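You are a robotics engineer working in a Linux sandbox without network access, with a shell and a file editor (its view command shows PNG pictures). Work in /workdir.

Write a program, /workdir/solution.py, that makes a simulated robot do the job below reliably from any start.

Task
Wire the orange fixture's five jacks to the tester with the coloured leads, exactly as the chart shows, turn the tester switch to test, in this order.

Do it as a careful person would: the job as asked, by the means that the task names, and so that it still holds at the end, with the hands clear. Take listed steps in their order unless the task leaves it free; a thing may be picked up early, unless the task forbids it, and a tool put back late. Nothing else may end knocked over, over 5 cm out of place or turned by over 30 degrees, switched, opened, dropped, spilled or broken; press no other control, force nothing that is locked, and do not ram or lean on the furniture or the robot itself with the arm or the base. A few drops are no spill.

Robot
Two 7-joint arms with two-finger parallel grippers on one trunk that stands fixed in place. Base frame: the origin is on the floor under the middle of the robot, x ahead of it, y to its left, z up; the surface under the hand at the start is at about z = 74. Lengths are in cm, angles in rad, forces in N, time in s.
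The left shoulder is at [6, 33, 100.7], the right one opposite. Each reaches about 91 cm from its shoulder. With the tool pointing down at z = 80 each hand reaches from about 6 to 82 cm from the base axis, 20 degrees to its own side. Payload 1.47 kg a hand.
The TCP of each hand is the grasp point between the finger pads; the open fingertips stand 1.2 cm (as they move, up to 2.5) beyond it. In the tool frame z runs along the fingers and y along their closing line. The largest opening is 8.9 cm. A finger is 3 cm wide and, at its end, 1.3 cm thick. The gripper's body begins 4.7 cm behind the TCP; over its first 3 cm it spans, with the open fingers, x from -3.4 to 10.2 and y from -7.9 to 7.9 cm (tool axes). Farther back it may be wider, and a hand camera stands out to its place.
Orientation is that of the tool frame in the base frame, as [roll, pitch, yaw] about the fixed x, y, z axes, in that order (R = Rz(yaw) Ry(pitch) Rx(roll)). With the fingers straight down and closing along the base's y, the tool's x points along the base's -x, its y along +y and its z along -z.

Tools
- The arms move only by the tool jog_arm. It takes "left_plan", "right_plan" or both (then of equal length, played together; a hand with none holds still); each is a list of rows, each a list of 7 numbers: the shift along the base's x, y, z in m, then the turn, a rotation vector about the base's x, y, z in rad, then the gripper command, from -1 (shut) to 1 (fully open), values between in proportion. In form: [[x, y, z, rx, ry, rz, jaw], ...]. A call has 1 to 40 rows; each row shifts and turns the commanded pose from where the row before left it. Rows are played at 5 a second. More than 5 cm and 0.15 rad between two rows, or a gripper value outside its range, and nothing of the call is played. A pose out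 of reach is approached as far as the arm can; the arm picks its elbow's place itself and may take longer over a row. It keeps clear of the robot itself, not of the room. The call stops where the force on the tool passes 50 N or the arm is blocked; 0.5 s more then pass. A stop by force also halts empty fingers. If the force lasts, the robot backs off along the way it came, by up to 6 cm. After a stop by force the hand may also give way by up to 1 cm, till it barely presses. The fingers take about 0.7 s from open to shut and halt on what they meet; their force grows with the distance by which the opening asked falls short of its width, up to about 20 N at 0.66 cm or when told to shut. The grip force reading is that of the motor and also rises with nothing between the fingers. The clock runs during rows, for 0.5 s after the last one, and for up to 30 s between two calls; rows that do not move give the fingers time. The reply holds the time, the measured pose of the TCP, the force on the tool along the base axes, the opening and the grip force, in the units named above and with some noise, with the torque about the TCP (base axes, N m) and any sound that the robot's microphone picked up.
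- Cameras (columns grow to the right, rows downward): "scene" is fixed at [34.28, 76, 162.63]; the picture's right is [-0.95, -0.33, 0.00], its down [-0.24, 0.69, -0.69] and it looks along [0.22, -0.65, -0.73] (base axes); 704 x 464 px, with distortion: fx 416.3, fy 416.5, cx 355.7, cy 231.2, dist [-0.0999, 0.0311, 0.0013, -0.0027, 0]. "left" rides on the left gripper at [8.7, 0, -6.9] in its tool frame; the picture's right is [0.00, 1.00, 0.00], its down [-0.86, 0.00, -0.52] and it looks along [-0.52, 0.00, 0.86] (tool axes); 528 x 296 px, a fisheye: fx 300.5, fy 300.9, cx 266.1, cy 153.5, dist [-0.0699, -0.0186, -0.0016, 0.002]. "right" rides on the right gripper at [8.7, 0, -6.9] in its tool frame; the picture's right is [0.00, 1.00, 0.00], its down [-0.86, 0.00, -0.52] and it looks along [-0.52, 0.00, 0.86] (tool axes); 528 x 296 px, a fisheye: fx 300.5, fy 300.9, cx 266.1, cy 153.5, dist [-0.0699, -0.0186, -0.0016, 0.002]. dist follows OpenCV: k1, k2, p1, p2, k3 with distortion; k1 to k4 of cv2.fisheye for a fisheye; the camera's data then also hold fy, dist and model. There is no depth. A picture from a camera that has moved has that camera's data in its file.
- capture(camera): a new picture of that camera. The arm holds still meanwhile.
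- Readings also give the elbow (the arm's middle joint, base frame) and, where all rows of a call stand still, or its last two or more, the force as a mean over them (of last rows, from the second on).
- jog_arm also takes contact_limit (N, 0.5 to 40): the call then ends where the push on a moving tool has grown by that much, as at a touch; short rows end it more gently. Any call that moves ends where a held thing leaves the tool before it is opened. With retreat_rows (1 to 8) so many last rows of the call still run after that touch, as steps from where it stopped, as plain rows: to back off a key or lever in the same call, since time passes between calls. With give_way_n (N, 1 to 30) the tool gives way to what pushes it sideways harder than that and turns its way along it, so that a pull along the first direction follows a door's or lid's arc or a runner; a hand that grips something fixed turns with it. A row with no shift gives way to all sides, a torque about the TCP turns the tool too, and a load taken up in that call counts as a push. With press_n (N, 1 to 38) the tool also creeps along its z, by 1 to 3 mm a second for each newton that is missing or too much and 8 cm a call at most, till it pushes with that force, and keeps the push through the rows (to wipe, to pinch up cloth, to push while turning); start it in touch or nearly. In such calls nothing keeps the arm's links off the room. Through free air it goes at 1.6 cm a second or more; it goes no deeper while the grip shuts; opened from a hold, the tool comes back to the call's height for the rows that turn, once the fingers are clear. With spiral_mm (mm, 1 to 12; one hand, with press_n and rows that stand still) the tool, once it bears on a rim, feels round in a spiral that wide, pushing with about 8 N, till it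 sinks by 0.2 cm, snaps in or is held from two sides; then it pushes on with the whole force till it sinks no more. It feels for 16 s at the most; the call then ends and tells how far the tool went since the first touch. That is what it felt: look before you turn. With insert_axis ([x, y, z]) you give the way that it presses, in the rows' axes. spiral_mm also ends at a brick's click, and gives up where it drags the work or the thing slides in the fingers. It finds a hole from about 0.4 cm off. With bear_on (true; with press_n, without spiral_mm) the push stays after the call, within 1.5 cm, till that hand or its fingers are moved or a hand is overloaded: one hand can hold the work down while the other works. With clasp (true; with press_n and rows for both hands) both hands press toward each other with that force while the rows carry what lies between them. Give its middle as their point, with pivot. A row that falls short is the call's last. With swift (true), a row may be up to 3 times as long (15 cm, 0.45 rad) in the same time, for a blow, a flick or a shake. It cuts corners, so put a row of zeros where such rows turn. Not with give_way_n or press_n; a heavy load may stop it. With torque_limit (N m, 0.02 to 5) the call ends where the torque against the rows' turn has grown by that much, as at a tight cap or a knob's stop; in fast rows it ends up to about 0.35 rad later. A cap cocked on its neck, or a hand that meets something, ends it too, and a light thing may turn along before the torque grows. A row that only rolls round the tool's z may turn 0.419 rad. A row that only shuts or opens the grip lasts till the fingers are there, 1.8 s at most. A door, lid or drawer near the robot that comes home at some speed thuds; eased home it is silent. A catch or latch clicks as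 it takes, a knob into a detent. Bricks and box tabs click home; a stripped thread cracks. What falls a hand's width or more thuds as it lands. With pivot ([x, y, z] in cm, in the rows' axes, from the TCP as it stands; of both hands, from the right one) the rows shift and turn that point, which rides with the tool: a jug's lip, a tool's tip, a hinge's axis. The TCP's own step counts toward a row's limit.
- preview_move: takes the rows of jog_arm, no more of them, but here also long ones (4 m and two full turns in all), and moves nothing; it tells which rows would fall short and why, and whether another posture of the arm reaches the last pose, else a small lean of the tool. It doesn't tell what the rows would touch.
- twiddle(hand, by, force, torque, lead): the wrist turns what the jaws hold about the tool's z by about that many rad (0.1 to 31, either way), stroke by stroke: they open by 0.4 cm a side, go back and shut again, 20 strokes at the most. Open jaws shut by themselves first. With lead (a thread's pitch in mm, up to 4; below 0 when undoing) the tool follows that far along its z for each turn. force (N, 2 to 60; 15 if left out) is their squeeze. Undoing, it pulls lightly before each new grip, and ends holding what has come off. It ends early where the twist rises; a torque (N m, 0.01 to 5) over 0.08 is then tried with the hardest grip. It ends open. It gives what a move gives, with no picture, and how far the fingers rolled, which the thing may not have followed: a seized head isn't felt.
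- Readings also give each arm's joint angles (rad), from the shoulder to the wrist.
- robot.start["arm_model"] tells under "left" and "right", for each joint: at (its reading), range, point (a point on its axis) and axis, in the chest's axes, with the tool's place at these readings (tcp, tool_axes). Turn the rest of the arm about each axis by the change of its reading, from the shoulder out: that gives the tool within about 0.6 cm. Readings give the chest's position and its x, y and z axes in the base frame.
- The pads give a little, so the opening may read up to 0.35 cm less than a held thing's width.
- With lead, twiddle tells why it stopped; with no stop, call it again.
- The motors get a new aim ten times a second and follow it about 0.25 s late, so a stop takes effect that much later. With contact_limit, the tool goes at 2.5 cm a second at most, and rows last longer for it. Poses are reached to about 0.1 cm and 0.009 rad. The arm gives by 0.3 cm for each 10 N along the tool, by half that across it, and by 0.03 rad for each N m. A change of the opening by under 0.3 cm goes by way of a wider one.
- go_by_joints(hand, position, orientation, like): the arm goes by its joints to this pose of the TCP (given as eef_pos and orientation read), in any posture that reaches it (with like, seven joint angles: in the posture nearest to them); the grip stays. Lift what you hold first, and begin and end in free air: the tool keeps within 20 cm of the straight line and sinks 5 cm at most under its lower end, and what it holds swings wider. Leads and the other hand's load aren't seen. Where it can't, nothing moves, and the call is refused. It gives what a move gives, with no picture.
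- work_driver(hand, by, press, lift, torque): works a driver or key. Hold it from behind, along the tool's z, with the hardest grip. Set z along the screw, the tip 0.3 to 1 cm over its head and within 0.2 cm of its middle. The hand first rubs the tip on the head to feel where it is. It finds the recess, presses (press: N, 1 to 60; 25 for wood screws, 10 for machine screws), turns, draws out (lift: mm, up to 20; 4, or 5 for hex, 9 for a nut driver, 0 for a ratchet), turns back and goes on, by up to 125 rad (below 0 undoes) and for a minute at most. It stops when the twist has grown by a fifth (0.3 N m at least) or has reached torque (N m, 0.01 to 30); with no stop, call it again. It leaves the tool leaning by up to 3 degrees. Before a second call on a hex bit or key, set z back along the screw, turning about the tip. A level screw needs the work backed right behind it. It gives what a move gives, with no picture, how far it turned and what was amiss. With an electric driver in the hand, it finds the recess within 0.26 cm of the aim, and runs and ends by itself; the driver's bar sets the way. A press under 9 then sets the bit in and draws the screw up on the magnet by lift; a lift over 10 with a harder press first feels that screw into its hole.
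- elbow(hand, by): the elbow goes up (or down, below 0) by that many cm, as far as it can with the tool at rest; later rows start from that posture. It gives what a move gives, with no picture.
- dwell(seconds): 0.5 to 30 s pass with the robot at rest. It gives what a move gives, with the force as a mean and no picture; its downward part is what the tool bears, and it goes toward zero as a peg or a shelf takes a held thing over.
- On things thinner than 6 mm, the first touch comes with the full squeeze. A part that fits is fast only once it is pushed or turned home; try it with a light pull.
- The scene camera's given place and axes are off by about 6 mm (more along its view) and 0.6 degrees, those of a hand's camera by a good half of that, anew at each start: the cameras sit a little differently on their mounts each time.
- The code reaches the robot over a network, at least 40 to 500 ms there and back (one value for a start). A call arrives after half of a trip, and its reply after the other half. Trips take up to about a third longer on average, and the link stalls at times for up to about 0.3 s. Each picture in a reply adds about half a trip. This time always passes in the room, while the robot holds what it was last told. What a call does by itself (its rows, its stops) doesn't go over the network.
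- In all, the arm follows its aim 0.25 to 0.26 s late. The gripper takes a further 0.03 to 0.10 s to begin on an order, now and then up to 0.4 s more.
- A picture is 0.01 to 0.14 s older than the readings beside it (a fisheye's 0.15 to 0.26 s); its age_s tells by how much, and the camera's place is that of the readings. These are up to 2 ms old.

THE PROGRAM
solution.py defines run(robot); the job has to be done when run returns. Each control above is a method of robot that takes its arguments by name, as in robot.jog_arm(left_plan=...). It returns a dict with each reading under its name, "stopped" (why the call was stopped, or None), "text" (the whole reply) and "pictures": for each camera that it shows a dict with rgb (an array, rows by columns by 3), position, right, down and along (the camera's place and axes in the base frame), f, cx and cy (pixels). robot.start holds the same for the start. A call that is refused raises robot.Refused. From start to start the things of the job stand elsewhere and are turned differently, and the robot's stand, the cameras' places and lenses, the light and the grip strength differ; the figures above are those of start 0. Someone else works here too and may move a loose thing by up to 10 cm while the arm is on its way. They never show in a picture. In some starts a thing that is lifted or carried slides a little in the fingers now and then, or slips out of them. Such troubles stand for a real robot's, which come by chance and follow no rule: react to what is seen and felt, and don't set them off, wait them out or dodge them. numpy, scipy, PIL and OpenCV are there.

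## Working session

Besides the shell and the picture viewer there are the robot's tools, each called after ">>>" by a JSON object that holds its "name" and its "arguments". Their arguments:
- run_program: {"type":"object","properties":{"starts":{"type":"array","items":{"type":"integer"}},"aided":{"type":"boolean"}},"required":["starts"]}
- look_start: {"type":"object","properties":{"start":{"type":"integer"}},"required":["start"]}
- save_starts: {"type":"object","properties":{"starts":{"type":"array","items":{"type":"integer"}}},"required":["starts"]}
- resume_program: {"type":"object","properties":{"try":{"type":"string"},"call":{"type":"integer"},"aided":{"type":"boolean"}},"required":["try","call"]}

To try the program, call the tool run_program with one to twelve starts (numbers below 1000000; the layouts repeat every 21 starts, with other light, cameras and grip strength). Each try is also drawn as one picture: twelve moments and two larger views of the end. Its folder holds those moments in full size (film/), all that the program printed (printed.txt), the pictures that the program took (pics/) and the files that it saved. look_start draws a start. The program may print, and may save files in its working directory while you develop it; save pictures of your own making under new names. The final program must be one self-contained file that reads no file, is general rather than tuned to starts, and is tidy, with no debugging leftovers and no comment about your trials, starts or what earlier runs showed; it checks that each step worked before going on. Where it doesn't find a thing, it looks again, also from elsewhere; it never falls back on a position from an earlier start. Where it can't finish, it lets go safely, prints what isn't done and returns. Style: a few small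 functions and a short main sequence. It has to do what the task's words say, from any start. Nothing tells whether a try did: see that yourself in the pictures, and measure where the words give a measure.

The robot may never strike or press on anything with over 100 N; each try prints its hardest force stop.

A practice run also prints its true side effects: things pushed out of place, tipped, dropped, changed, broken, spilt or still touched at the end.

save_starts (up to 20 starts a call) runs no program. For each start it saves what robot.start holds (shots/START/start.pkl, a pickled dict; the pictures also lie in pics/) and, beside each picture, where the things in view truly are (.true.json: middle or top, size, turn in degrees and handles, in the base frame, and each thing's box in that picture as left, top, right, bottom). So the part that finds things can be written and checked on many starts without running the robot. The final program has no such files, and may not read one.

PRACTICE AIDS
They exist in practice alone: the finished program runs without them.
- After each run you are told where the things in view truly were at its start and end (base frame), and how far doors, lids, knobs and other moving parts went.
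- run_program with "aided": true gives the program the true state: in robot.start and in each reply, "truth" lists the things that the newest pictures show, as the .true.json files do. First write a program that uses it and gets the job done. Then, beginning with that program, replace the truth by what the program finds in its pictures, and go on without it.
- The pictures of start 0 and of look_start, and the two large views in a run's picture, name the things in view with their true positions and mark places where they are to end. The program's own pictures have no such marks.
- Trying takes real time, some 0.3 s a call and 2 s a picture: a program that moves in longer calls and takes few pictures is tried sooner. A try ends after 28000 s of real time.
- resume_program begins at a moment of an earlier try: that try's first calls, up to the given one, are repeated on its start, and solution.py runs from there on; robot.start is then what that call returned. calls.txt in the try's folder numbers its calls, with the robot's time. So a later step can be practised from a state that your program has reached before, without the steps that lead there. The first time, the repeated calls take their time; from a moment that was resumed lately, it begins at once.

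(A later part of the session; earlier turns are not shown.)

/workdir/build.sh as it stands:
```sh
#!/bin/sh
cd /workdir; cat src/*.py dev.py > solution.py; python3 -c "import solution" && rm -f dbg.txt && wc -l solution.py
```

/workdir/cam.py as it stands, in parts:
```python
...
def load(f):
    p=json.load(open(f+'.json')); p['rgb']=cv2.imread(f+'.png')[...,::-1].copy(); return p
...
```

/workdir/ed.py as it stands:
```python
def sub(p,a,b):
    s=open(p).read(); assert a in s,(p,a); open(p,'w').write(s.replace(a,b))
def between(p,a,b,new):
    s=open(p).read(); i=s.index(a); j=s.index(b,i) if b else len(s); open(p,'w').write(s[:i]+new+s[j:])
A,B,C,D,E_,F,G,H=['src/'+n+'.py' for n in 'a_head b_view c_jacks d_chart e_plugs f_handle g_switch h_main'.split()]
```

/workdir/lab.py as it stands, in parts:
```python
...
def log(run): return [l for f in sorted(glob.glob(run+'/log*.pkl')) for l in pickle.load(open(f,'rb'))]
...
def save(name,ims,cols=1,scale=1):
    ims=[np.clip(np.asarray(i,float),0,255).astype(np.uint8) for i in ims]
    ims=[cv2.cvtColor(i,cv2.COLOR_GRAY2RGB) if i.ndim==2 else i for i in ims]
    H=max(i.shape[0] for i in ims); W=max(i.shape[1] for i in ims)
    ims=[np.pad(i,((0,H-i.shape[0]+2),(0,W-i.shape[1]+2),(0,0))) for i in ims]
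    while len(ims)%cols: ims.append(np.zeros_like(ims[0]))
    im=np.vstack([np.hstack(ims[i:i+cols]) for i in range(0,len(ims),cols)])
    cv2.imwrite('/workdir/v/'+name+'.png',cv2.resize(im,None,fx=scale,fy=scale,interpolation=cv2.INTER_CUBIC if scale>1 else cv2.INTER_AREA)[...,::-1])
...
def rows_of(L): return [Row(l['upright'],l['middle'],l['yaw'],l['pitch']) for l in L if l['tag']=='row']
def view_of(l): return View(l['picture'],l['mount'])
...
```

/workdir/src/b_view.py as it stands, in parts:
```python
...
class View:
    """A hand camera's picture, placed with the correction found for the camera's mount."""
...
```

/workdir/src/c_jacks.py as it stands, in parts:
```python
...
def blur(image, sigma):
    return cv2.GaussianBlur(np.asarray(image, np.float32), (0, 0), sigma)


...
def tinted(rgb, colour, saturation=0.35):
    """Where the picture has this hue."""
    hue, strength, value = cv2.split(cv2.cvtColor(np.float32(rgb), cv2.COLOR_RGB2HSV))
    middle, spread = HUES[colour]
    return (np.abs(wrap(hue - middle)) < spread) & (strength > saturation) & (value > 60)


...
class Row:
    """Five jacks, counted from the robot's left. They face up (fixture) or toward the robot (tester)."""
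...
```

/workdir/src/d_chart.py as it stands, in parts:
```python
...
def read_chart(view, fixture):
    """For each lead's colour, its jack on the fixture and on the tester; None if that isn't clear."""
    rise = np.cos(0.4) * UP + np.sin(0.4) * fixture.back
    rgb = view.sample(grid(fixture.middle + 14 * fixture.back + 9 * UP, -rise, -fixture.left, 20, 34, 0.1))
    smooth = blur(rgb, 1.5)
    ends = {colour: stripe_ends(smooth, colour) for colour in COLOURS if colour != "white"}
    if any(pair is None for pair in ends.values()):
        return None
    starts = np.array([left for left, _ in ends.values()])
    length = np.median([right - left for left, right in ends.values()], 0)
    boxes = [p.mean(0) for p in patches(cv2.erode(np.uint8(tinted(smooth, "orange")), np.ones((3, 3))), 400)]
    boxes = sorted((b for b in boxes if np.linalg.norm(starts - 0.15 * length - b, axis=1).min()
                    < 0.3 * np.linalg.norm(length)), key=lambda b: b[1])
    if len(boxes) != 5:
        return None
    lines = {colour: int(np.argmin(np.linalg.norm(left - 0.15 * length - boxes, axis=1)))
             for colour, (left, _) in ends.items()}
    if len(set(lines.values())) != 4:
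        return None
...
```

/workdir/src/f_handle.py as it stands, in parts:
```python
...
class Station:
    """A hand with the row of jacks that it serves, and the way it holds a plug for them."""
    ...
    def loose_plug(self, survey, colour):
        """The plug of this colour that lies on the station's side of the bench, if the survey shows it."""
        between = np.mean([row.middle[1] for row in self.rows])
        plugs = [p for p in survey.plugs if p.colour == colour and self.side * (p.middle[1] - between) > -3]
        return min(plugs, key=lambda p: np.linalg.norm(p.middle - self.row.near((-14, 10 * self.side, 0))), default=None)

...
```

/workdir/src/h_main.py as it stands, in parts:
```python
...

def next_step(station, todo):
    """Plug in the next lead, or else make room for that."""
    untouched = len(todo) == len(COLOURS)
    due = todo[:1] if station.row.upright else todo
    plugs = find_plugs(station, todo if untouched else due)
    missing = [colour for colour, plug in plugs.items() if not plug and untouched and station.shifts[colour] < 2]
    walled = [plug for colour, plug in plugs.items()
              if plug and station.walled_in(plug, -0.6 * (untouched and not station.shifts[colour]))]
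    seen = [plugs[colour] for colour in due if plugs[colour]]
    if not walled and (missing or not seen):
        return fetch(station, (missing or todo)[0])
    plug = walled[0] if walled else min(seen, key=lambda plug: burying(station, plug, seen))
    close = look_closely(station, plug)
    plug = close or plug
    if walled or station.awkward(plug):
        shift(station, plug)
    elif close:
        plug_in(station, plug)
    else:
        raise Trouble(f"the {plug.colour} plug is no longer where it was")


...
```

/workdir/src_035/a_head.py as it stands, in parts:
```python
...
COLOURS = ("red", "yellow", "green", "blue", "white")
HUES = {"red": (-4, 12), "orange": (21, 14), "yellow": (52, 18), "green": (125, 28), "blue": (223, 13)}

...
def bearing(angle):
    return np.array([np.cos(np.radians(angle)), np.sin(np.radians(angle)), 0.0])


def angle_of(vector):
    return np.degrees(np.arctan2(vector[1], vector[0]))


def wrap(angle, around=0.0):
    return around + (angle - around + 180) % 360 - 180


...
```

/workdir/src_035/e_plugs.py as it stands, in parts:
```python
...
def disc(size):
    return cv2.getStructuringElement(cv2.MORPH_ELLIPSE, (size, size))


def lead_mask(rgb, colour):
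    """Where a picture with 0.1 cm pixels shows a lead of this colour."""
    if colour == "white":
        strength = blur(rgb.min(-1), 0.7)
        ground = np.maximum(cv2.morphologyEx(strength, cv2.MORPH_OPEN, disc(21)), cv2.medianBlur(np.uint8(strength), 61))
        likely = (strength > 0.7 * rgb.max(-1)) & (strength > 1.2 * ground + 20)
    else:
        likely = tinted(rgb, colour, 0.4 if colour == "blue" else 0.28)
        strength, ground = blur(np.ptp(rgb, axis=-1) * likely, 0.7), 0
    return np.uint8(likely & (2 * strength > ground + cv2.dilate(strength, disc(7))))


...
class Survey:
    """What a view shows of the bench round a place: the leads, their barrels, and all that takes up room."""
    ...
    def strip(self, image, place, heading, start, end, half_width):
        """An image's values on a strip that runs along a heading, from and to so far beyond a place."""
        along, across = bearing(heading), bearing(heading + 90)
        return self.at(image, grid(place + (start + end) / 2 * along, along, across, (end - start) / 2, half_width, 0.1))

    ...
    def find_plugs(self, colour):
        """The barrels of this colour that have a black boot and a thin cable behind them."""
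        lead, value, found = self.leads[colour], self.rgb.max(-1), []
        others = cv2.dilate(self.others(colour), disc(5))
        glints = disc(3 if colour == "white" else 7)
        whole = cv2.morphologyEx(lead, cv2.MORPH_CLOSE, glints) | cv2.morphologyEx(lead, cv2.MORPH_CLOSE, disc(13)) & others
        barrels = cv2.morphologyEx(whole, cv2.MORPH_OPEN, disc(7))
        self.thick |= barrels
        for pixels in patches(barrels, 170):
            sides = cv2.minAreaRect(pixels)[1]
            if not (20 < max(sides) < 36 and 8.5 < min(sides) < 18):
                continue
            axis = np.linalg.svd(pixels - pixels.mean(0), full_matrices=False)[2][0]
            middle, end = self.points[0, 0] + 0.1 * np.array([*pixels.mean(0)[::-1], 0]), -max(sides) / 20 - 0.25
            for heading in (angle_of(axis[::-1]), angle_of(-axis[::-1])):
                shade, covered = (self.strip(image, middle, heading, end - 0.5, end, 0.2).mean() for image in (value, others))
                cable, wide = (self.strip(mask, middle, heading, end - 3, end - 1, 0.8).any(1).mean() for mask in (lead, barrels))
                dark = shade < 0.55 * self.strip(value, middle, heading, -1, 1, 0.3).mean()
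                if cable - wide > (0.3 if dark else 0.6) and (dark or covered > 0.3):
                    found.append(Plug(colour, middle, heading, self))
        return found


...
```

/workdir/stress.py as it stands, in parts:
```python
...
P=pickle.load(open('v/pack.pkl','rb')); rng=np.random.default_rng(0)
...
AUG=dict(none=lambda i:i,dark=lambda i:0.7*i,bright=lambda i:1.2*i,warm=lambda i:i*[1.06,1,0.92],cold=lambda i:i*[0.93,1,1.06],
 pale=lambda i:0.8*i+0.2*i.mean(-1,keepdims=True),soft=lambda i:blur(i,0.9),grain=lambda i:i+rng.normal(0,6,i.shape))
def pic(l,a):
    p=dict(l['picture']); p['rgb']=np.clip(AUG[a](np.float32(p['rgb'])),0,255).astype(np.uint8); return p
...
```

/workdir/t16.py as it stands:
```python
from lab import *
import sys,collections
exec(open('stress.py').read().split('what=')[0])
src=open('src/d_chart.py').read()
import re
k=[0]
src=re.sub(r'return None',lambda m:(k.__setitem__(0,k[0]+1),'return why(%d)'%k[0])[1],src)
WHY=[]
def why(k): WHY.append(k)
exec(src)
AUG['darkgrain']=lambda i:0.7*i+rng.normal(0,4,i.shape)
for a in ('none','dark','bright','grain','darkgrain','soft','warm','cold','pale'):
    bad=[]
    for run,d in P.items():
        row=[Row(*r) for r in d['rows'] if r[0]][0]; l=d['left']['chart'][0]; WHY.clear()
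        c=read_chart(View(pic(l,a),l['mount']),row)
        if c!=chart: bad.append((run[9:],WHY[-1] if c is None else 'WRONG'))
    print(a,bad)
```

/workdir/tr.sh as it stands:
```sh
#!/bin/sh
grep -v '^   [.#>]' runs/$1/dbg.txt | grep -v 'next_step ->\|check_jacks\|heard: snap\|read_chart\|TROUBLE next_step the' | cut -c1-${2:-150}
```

View /workdir/v/a.png

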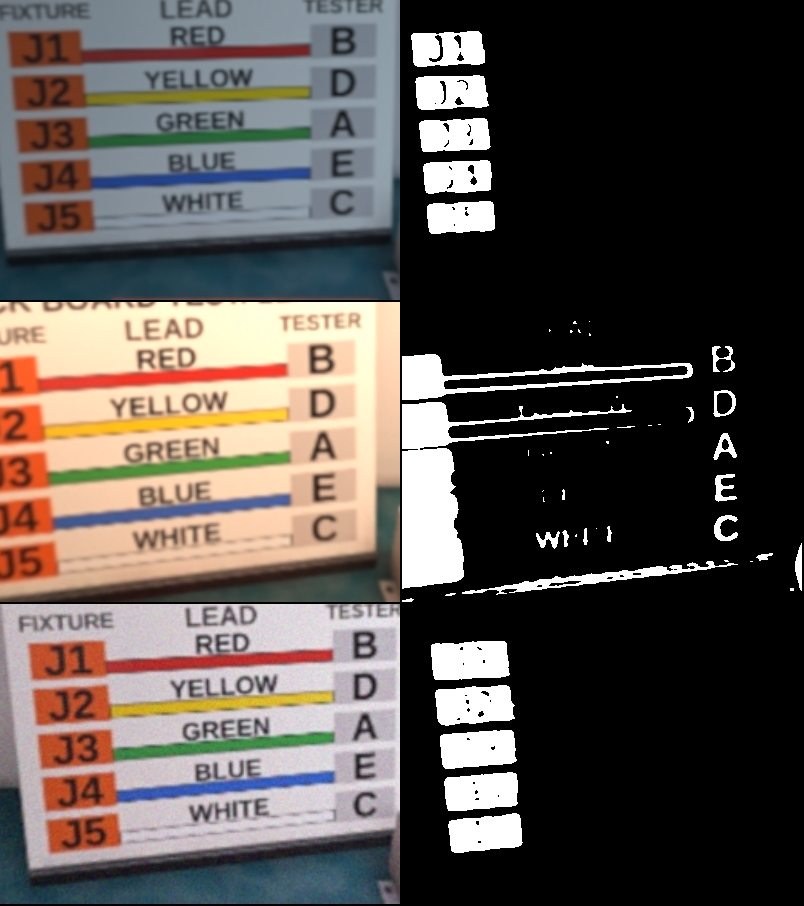

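```bash
cd /workdir; python3 - <<'E'
from ed import *
sub(D,'tinted(smooth, "orange")','tinted(smooth, "orange", 0.5)')
E
sed -i "s/'cold','pale')/'cold','pale','warmer')/; s/^AUG\['darkgrain'\]/AUG['warmer']=lambda i:i*[1.1,1,0.86]\nAUG['darkgrain']/" t16.py; timeout 550 python3 t16.py; cat sum.sh; ./tr.sh 038_start146 | grep -v find_plugs | cut -c1-110 | head -60
```

```text
none []
dark [('86', 3), ('89', 3)]
bright []
grain []
darkgrain [('86', 3), ('89', 3), ('105', 3)]
soft []
warm []
cold [('89', 3)]
pale [('89', 3), ('108', 3), ('111', 3)]
warmer [('68', 2)]
#!/bin/sh
# sum.sh NNN : one line per try
for d in runs/$1_*; do echo "${d#runs/} $(grep -c ' PLUG_IN' $d/dbg.txt)P $(grep -c ' SHIFT' $d/dbg.txt)S $(grep -c ' HOOK' $d/dbg.txt)H $(grep -c ' FETCH' $d/dbg.txt)F $(grep -c ' PRESS_' $d/dbg.txt)R $(grep -c 'out of reach' $d/dbg.txt)reach $(grep 'heard' $d/dbg.txt | grep -v 'snap\|click' | sort | uniq -c | tr -s ' \n' ' ')"; done
24.5 measure_row -> row [67.1  21.09 78.26] 0.25
56.8 measure_row -> row [67.67 -7.02 77.79] -0.09
106.8 PLUG_IN tester green@[60.7, -23.0],-91 crowd 0.00
166.3 PLUG_IN tester red@[51.8, -16.7],-91 crowd 0.00
217.9 PLUG_IN tester yellow@[45.8, -14.4],-88 crowd 0.00
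269.2 PLUG_IN tester white@[55.6, -16.9],-80 crowd 0.00
318.7 PLUG_IN tester blue@[50.9, -8.5],-81 crowd 0.00
376.7 SHIFT fixture green@[61.6, 28.4],89 crowd 0.00
376.7 HOOK fixture green@[61.6, 28.4],89 crowd 0.00
420.1 SHIFT fixture white@[46.0, 33.3],103 crowd 3.76
420.1 free_place -> [55.83 33.53 74.6 ]
425.9 pinch white at 3.1
469.0 FETCH fixture blue 
473.0 HOOK fixture blue@[50.6, 2.2],111 3 crowd 2.01
510.2 SHIFT fixture white@[55.1, 33.8],74 crowd 3.25
510.2 free_place -> [48.83 33.53 74.6 ]
515.1 pinch red at 3.2
549.6 PLUG_IN fixture white@[54.0, 32.6],57 crowd 0.00
598.4 FETCH fixture blue 
602.5 HOOK fixture blue@[53.7, 24.9],67 3 crowd 1.00
640.0 SHIFT fixture blue@[52.6, 23.7],82 crowd 0.80
640.0 free_place -> [57.83 17.03 74.6 ]
645.1 pinch blue at 3.1
687.8 FETCH fixture blue 
692.4 free_place -> [53.83 27.03 74.6 ]
697.0 pinch blue at -5.0
735.6 PLUG_IN fixture blue@[53.6, 25.6],85 crowd 0.22
780.9 SHIFT fixture green@[60.8, 26.5],43 crowd 0.00
780.9 free_place -> [55.83 28.53 74.6 ]
785.9 pinch green at -3.3
818.4 PLUG_IN fixture green@[56.0, 28.6],79 crowd 0.00
868.1 PLUG_IN fixture yellow@[44.7, 30.7],97 crowd 0.00
910.3 PRESS_AGAIN fixture white 
946.6 PLUG_IN fixture red@[50.4, 33.6],116 crowd 0.00
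999.6 TURN_SWITCH right row [67.67 -7.02 77.79] -0.09 
1004.2 find_pointer -> (array([72.92, -6.98, 83.59]), np.float64(46.0))
   ! heard: click
1023.1 find_pointer -> (array([72.87, -6.98, 83.59]), np.float64(-47.0))
```

```bash
cd /workdir; python3 - <<'E'
from ed import *
sub(D,'''    smooth = blur(rgb, 1.5)
''','''    paper = np.percentile(rgb[120:280, 240:440], 70, axis=(0, 1))
    smooth = blur(rgb * 220 / np.maximum(paper, 1), 1.5)
''')
sub(D,'tinted(smooth, "orange", 0.5)','tinted(smooth, "orange", 0.4)')
E
sed -i "s/'pale','warmer')/'pale','warmer','colder')/; s/^AUG\['darkgrain'\]/AUG['colder']=lambda i:i*[0.86,1,1.1]\nAUG['darkgrain']/" t16.py; timeout 550 python3 t16.py;  ./sum.sh 038
```

```text
none []
dark []
bright []
grain []
darkgrain []
soft []
warm []
cold []
pale []
warmer []
colder []
038_start129 10P 3S 0H 0F 0R 0reach 
038_start130 10P 5S 3H 0F 1R 0reach 
038_start131 10P 5S 1H 0F 0R 0reach 
038_start132 10P 3S 0H 0F 0R 0reach 
038_start133 11P 4S 1H 0F 0R 0reach 
038_start134 10P 7S 1H 0F 0R 0reach 
038_start135 10P 4S 1H 0F 0R 0reach 
038_start136 11P 6S 0H 0F 0R 0reach 
038_start137 10P 5S 1H 0F 0R 0reach 
038_start139 10P 4S 1H 0F 0R 0reach 
038_start144 10P 5S 0H 0F 0R 0reach 
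038_start146 10P 5S 3H 3F 1R 0reach 
```

```bash
cd /workdir; cat > t17.py <<'E'
from lab import *
import sys,collections
exec(open('stress.py').read().split('what=')[0])
AUG['colder']=lambda i:i*[0.86,1,1.1]; AUG['warmer']=lambda i:i*[1.1,1,0.86]
import os
ref=pickle.load(open('v/ref.pkl','rb')) if os.path.exists('v/ref.pkl') else {}
for a in sys.argv[1].split(','):
    bad=[]; n=0
    for run,d in P.items():
        rows=[Row(*r) for r in d['rows']]
        for h in('left','right'):
            row=[r for r in rows if r.upright==(h=='left')][0]; l=d[h]['far']; v=View(pic(l,a),l['mount'])
            S=Survey(v,rows,v.position,18,22); st=Station(None,row,rows,{c:0 for c in COLOURS})
            for c in COLOURS:
                p=st.loose_plug(S,c); p=p and (p.middle,p.heading); p0=ref.setdefault((run,h,c),p); n+=1
                if p0 and not p: bad.append(run[9:]+h[0]+c[0]+'-')
                elif p and not p0: bad.append(run[9:]+h[0]+c[0]+'+')
                elif p and (np.linalg.norm(p[0]-p0[0])>0.5 or abs(wrap(p[1]-p0[1]))>12): bad.append(run[9:]+h[0]+c[0]+'!')
    print(a,len(bad),'of',n,*bad[:30])
pickle.dump(ref,open('v/ref.pkl','wb'))
E
rm -f v/ref.pkl; time timeout 550 python3 t17.py none,cold; python3 - <<'E'
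from ed import *
sub(E_,'''        likely = tinted(rgb, colour, 0.4 if colour == "blue" else 0.28)
        strength, ground = blur(np.ptp(rgb, axis=-1) * likely, 0.7), 0
''','''        likely, chroma = tinted(rgb, colour, 0.4 if colour == "blue" else 0.28), np.ptp(rgb, axis=-1)
        if colour == "blue":
            likely &= chroma > 1.4 * cv2.medianBlur(np.uint8(chroma), 61)
        strength, ground = blur(chroma * likely, 0.7), 0
''')
E
timeout 400 python3 t17.py none,cold,colder,soft,warm
```

```text
none 0 of 350
cold 26 of 350 46ly- 55lb- 59lb- 68rg+ 70lb- 70rb- 72lb- 78ry- 104lb- 104rb- 86rb- 89ly- 95rb- 99ly! 104lb- 104rb- 96lb- 105lb- 105rb- 106lb- 108lb- 108rb- 109rb- 110lb- 111rb- 116ry-
none 1 of 350 102rb+
cold 18 of 350 46ly- 55lb- 68rg+ 70lb- 78ry- 86rb- 89ly- 95rb- 99ly! 104lb- 96lb- 105lb- 105rb- 106lb- 108lb- 108rb- 109rb- 116ry-
colder 75 of 350 46ly- 46ry- 46rb- 54ly- 54lb- 55ly- 55lb- 56ry- 56rb- 59ly- 60ry- 60rb- 63ly- 64lb+ 64ry- 66ry- 66rb- 68ly- 68lg- 68ry- 68rg+ 70lb- 70ry- 72ly- 72lb- 72ry- 78ly- 78ry- 100ly- 100ry-
soft 32 of 350 46rb- 56rg- 60lg- 60rb- 66rg- 68ly- 69rg- 70lb- 70rb- 72lb- 72rg- 78rg- 100lg- 100rg- 104lb- 104rb- 86rg- 89lb- 89rg- 92lg- 92rg- 104lb- 104rb- 105lb- 105rb- 108lb- 108rb- 109rg- 109rb- 110lb-
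warm 12 of 350 64lb+ 64rb+ 68ly- 69rg- 78ly- 104lg- 86ly+ 89rg- 92rg- 102rb+ 110rg- 113rg-
real	1m24.028s
user	1m9.555s
sys	0m13.600s
```

```bash
cd /workdir; ls -t | head; diff -r src_035 src | grep -c '^[<>]'; sed -n 1,26p src/e_plugs.py; ps aux | grep "python3" | head -5
```

```text
v
t17.py
t16.py
t15.py
runs
solution.py
t14.py
t13.py
src_035
stress.py
73


# ---------------------------------------------------------------- finding the plugs

def disc(size):
    return cv2.getStructuringElement(cv2.MORPH_ELLIPSE, (size, size))


def lead_mask(rgb, colour):
    """Where a picture with 0.1 cm pixels shows a lead of this colour."""
    if colour == "white":
        strength = blur(rgb.min(-1), 0.7)
        ground = np.maximum(cv2.morphologyEx(strength, cv2.MORPH_OPEN, disc(21)), cv2.medianBlur(np.uint8(strength), 61))
        likely = (strength > 0.7 * rgb.max(-1)) & (strength > 1.2 * ground + 20)
    else:
        likely, chroma = tinted(rgb, colour, 0.4 if colour == "blue" else 0.28), np.ptp(rgb, axis=-1)
        if colour == "blue":
            likely &= chroma > 1.4 * cv2.medianBlur(np.uint8(chroma), 61)
        strength, ground = blur(chroma * likely, 0.7), 0
    return np.uint8(likely & (2 * strength > ground + cv2.dilate(strength, disc(7))))


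class Plug:
    """A loose plug: the middle of its barrel, the bearing of its pin, and the survey that shows it."""

    def __init__(self, colour, middle, heading, survey):
agent     4685  0.0  0.0   4320  2580 ?        S    21:56   0:00 grep python3
```

```bash
cd /workdir; cat > t18.py <<'E'
from lab import *
import sys
exec(open('stress.py').read().split('what=')[0])
ref=pickle.load(open('v/ref.pkl','rb')); ims=[]
for spec in sys.argv[1:]:
    n,h,c,a=spec.split(','); run=[r for r in P if r[9:]==n][0]; d=P[run]; h=dict(l='left',r='right')[h]; c=[k for k in COLOURS if k[0]==c][0]
    rows=[Row(*r) for r in d['rows']]; l=d[h]['far']; v=View(pic(l,a),l['mount']); S=Survey(v,rows,v.position,18,22)
    m,hd=ref[run,h,c]; i,j=np.rint((m-S.points[0,0])[:2]/0.1).astype(int); sl=np.s_[max(i-30,0):i+30,max(j-60,0):j+60]
    hsv=cv2.cvtColor(np.float32(S.rgb),cv2.COLOR_RGB2HSV)
    print(spec,'barrel',np.median(S.strip(hsv,m,hd,-1,1,0.3).reshape(-1,3),0),'cable',S.strip(hsv,m,hd,-4,-3,0.1).reshape(-1,3).mean(0),'boot V',S.strip(hsv,m,hd,-2.15,-1.65,0.2)[...,2].mean())
    ims+=[S.rgb[sl],255*S.leads[c][sl]]
save('a',ims,4,2)
E
timeout 300 python3 t18.py 55,l,b,cold 105,r,b,cold 108,l,b,cold 46,l,y,cold 78,r,y,cold 116,r,y,cold 56,r,g,soft 70,l,b,soft 92,l,g,soft 105,l,b,soft 69,r,g,warm 68,l,y,warm
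```

```text
55,l,b,cold barrel [219.32   0.69 255.  ] cable [220.53   0.63 217.51] boot V 71.688675
105,r,b,cold barrel [221.21   0.63 251.44] cable [219.1    0.55 177.99] boot V 81.725235
108,l,b,cold barrel [218.07   0.66 255.  ] cable [219.92   0.64 214.04] boot V 85.21309
46,l,y,cold barrel [ 73.27   0.32 254.75] cable [ 95.36   0.21 194.14] boot V 86.6268
78,r,y,cold barrel [ 73.02   0.31 253.47] cable [ 57.81   0.35 213.86] boot V 74.033165
116,r,y,cold barrel [ 69.1    0.34 248.4 ] cable [ 72.49   0.35 217.73] boot V 77.50793
56,r,g,soft barrel [123.76   0.43 237.31] cable [136.55   0.39 152.02] boot V 86.75645
70,l,b,soft barrel [221.14   0.62 203.05] cable [220.27   0.55 156.08] boot V 63.42965
92,l,g,soft barrel [119.86   0.45 129.27] cable [129.76   0.4  100.77] boot V 46.865665
105,l,b,soft barrel [221.6    0.66 237.75] cable [220.89   0.54 171.27] boot V 77.30848
69,r,g,warm barrel [117.03   0.49 179.38] cable [126.22   0.41 129.93] boot V 61.77156
68,l,y,warm barrel [ 58.94   0.53 255.  ] cable [ 42.29   0.51 231.22] boot V 89.23106
```

View /workdir/v/a.png

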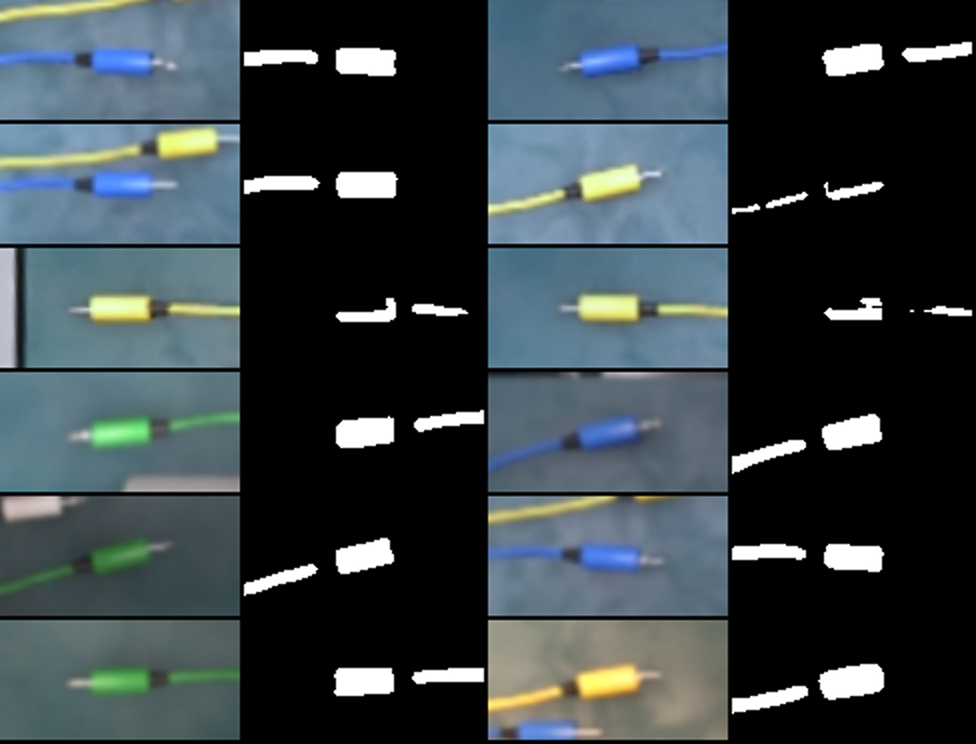

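```bash
cd /workdir; python3 - <<'E'
from ed import *
sub(E_,'''        barrels = cv2.morphologyEx(whole, cv2.MORPH_OPEN, disc(7))
''','''        barrels, broad = (cv2.morphologyEx(whole, cv2.MORPH_OPEN, disc(size)) for size in (7, 9))
''')
sub(E_,"for mask in (lead, barrels))","for mask in (lead, broad))")
sub(A,'"yellow": (52, 18)','"yellow": (56, 22)')
E
timeout 560 python3 t17.py none,cold,soft,warm,bright,dark,grain,pale
```

```text
none 5 of 350 64lb+ 64rb+ 68rg+ 86ly+ 102rb+
cold 5 of 350 64lb+ 64rb+ 68rg+ 89ly- 102rb+
soft 4 of 350 64lb+ 64rb+ 68rg+ 102rb+
warm 5 of 350 64lb+ 64rb+ 68rg+ 86ly+ 102rb+
bright 7 of 350 46ly- 56rb- 64lb+ 64rb+ 68rg+ 86ly+ 102rb+
dark 5 of 350 64lb+ 64rb+ 68rg+ 86ly+ 102rb+
grain 5 of 350 64lb+ 64rb+ 68rg+ 86ly+ 102rb+
pale 6 of 350 46ly- 64lb+ 64rb+ 68rg+ 86ly+ 102rb+
```

```bash
cd /workdir; cat > t19.py <<'E'
from lab import *
OLD={}
for f in sorted(glob.glob('src_035/*.py')): exec(open(f).read(),OLD)
ims=[]; n=0
for run in sorted(glob.glob('runs/03[578]*')):
    L=log(run); rows=rows_of(L)
    if len(rows)<2: continue
    for l in L:
        if l['tag'] not in('find_plugs','next_step') or (run.endswith('035_start125') and l['time']>900): continue
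        v=view_of(l); sz=(18,22) if l['tag']=='find_plugs' else (12,12); n+=1
        a=Survey(v,rows,v.position,*sz); b=OLD['Survey'](v,rows,v.position,*sz)
        for X_,Y_,s in((a,b,'+'),(b,a,'-')):
            for p in X_.plugs:
                if not any(q.colour==p.colour and np.linalg.norm(q.middle-p.middle)<0.25 and abs(wrap(q.heading-p.heading))<6 for q in Y_.plugs):
                    i,j=np.rint((p.middle-a.points[0,0])[:2]/0.1).astype(int); im=np.pad(a.rgb,((45,45),(45,45),(0,0)))[i:i+90,j:j+90].copy()
                    e=bearing(p.heading)*30; cv2.line(im,(45,45),(int(45+e[1]),int(45+e[0])),(255,0,255),1); cv2.putText(im,'%d%s%s'%(len(ims),s,p.colour[0]),(1,11),0,0.4,(255,255,255))
                    ims.append(im); print(len(ims)-1,run[5:],l['time'],l['tag'][:4],s,p.colour,p.middle[:2].round(0),flush=True)
    if ims: save('a',ims[:80],10,1.3)
print(n,'views')
E
timeout 575 python3 t19.py > v/d.txt; tail -45 v/d.txt
```

```text
0 035_start119 393.4 find + white [66. 52.]
1 035_start120 530.4 find + blue [44. 20.]
2 035_start121 245.8 find + green [68.  3.]
3 035_start123 411.3 next - blue [48. 27.]
4 035_start123 450.2 find - blue [48. 27.]
5 035_start125 625.3 find + white [67. 52.]
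6 035_start126 95.5 find + blue [ 44. -20.]
7 035_start126 139.1 find + blue [ 44. -20.]
8 035_start126 190.2 find + blue [ 44. -20.]
9 035_start126 234.9 find + blue [ 44. -20.]
10 035_start126 285.8 find + blue [ 44. -20.]
11 035_start126 291.5 find + blue [ 44. -20.]
12 035_start127 279.0 find + green [67.  3.]
13 035_start127 365.6 find + green [58. 29.]
14 035_start127 410.0 find + green [58. 29.]
15 035_start127 460.5 find + green [58. 29.]
16 035_start127 499.5 find + green [58. 29.]
17 035_start127 542.8 find + green [54. 23.]
18 035_start128 94.2 find + blue [ 44. -19.]
19 035_start128 139.7 find + blue [ 44. -19.]
20 035_start128 182.1 find + blue [ 44. -19.]
21 035_start128 234.2 find + blue [ 44. -19.]
22 035_start128 601.9 next + yellow [47. 20.]
23 035_start128 682.7 find + blue [56. 28.]
24 037_start125 1123.3 find + white [67. 53.]
25 038_start134 440.7 find + white [67. 53.]
26 038_start134 642.6 find + white [66. 53.]
27 038_start134 729.0 find + white [67. 53.]
28 038_start139 160.4 find + blue [ 45. -22.]
29 038_start139 165.1 find + green [68.  3.]
30 038_start139 617.6 find + white [67. 53.]
31 038_start144 508.6 find + yellow [51. 33.]
32 038_start144 558.4 find + yellow [51. 33.]
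33 038_start146 95.5 find + blue [51. -8.]
34 038_start146 155.0 find + blue [51. -8.]
35 038_start146 206.8 find + blue [51. -8.]
36 038_start146 258.2 find + blue [51. -8.]
37 038_start146 307.7 find + blue [51. -9.]
38 038_start146 676.2 find + blue [60. 18.]
39 038_start146 684.0 find + blue [60. 18.]
787 views
```

View /workdir/v/a.png

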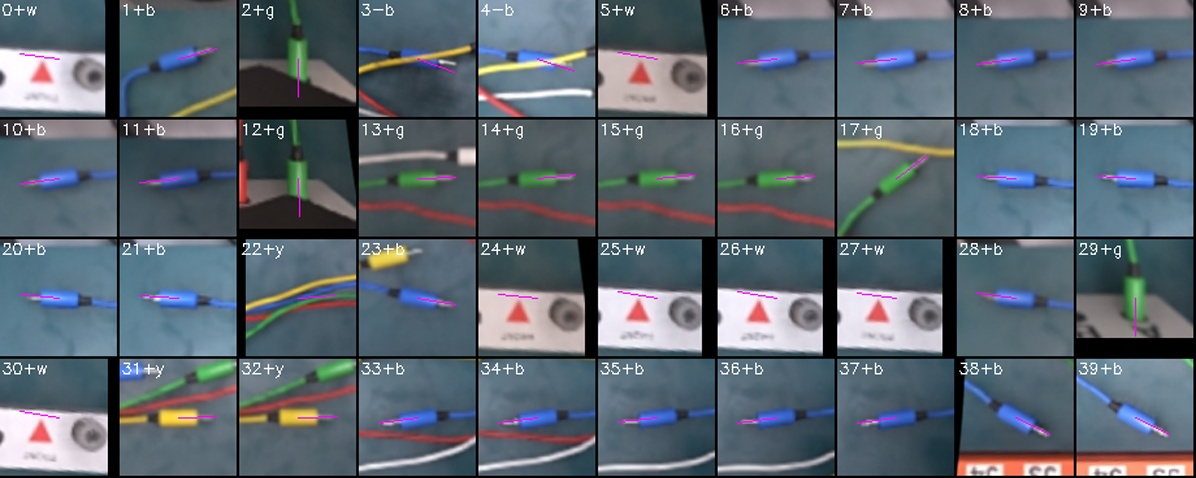

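```bash
cd /workdir; python3 - <<'E'
from ed import *
sub(E_,'''        glints = disc(3 if colour == "white" else 7)
''','''        glints, blurred = (disc(3), disc(7)) if colour == "white" else (disc(7), disc(9))
''')
sub(E_,'''        barrels, broad = (cv2.morphologyEx(whole, cv2.MORPH_OPEN, disc(size)) for size in (7, 9))
''','''        barrels, cores = (cv2.morphologyEx(whole, cv2.MORPH_OPEN, shape) for shape in (disc(7), blurred))
''')
between(E_,"                cable, wide = (","                    found.append",'''                cable, wide, wider = (self.strip(mask, middle, heading, end - 3, end - 1, 0.8).any(1).mean()
                                      for mask in (lead, barrels, cores))
                dark = shade < 0.55 * self.strip(value, middle, heading, -1, 1, 0.3).mean()
                if (dark and cable - wider > 0.3) or (covered > 0.3 and cable - wide > 0.6):
''')
E
timeout 575 python3 t19.py > v/d.txt; awk '{print $5,$6}' v/d.txt | sort | uniq -c; grep "white\|yellow" v/d.txt
```

```text
      1  
     20 + blue
      8 + green
      3 + yellow
      2 - blue
20 035_start128 601.9 next + yellow [47. 20.]
24 038_start144 508.6 find + yellow [51. 33.]
25 038_start144 558.4 find + yellow [51. 33.]
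```

```bash
cd /workdir; cat > t20.py <<'E'
from lab import *
o=[]; ims=[]
for run in sorted(glob.glob('runs/03[578]*')):
    L=log(run); rows=rows_of(L)
    if len(rows)<2: continue
    for l in L:
        if l['tag'] not in('next_step',) or (run.endswith('035_start125') and l['time']>900): continue
        v=view_of(l); a=Survey(v,rows,v.position,12,12)
        for p in a.plugs:
            s=a.strip(a.leads[p.colour],p.middle,p.heading,-1.1,1.1,0.4).mean()
            i,j=np.rint((p.middle-a.points[0,0])[:2]/0.1).astype(int); im=np.pad(a.rgb,((45,45),(45,45),(0,0)))[i:i+90,j:j+90].copy()
            e=bearing(p.heading)*30; cv2.line(im,(45,45),(int(45+e[1]),int(45+e[0])),(255,0,255),1); cv2.putText(im,'%.2f%s'%(s,p.colour[0]),(1,11),0,0.4,(255,255,255))
            o.append(s); ims.append(im)
k=np.argsort(o); print(len(o),np.array(o)[k[:30]]); save('a',[ims[i] for i in k[:20]],10,1.3)
E
timeout 500 python3 t20.py
```

```text
998 [0.12 0.44 0.62 0.65 0.7  0.72 0.77 0.79 0.79 0.79 0.79 0.8  0.81 0.84 0.84 0.84 0.84 0.84 0.84 0.85 0.85 0.85 0.85 0.86 0.86 0.88 0.9  0.9  0.9  0.91]
```

View /workdir/v/a.png

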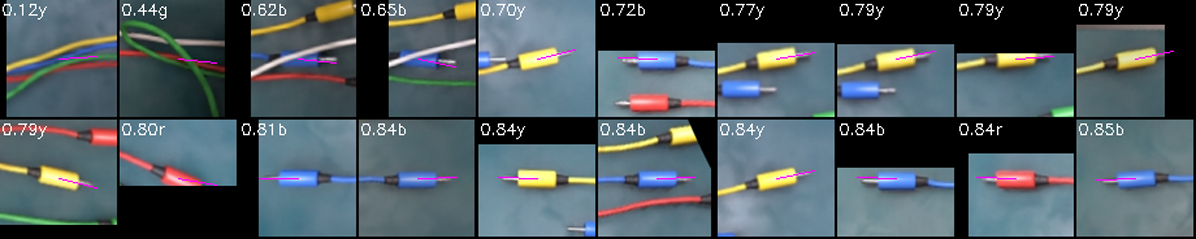

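```bash
cd /workdir; python3 - <<'E'
from ed import *
sub(E_,'''            for heading in (angle_of(axis[::-1]), angle_of(-axis[::-1])):
''','''            if self.strip(lead, middle, angle_of(axis[::-1]), -1.1, 1.1, 0.4).mean() < 0.5:
                continue
            for heading in (angle_of(axis[::-1]), angle_of(-axis[::-1])):
''')
E
timeout 300 python3 t17.py none,cold; ./build.sh
```

```text
none 5 of 350 64lb+ 64rb+ 68rg+ 86ly+ 102rb+
cold 5 of 350 64lb+ 64rb+ 68rg+ 89ly- 102rb+
1060 solution.py
```

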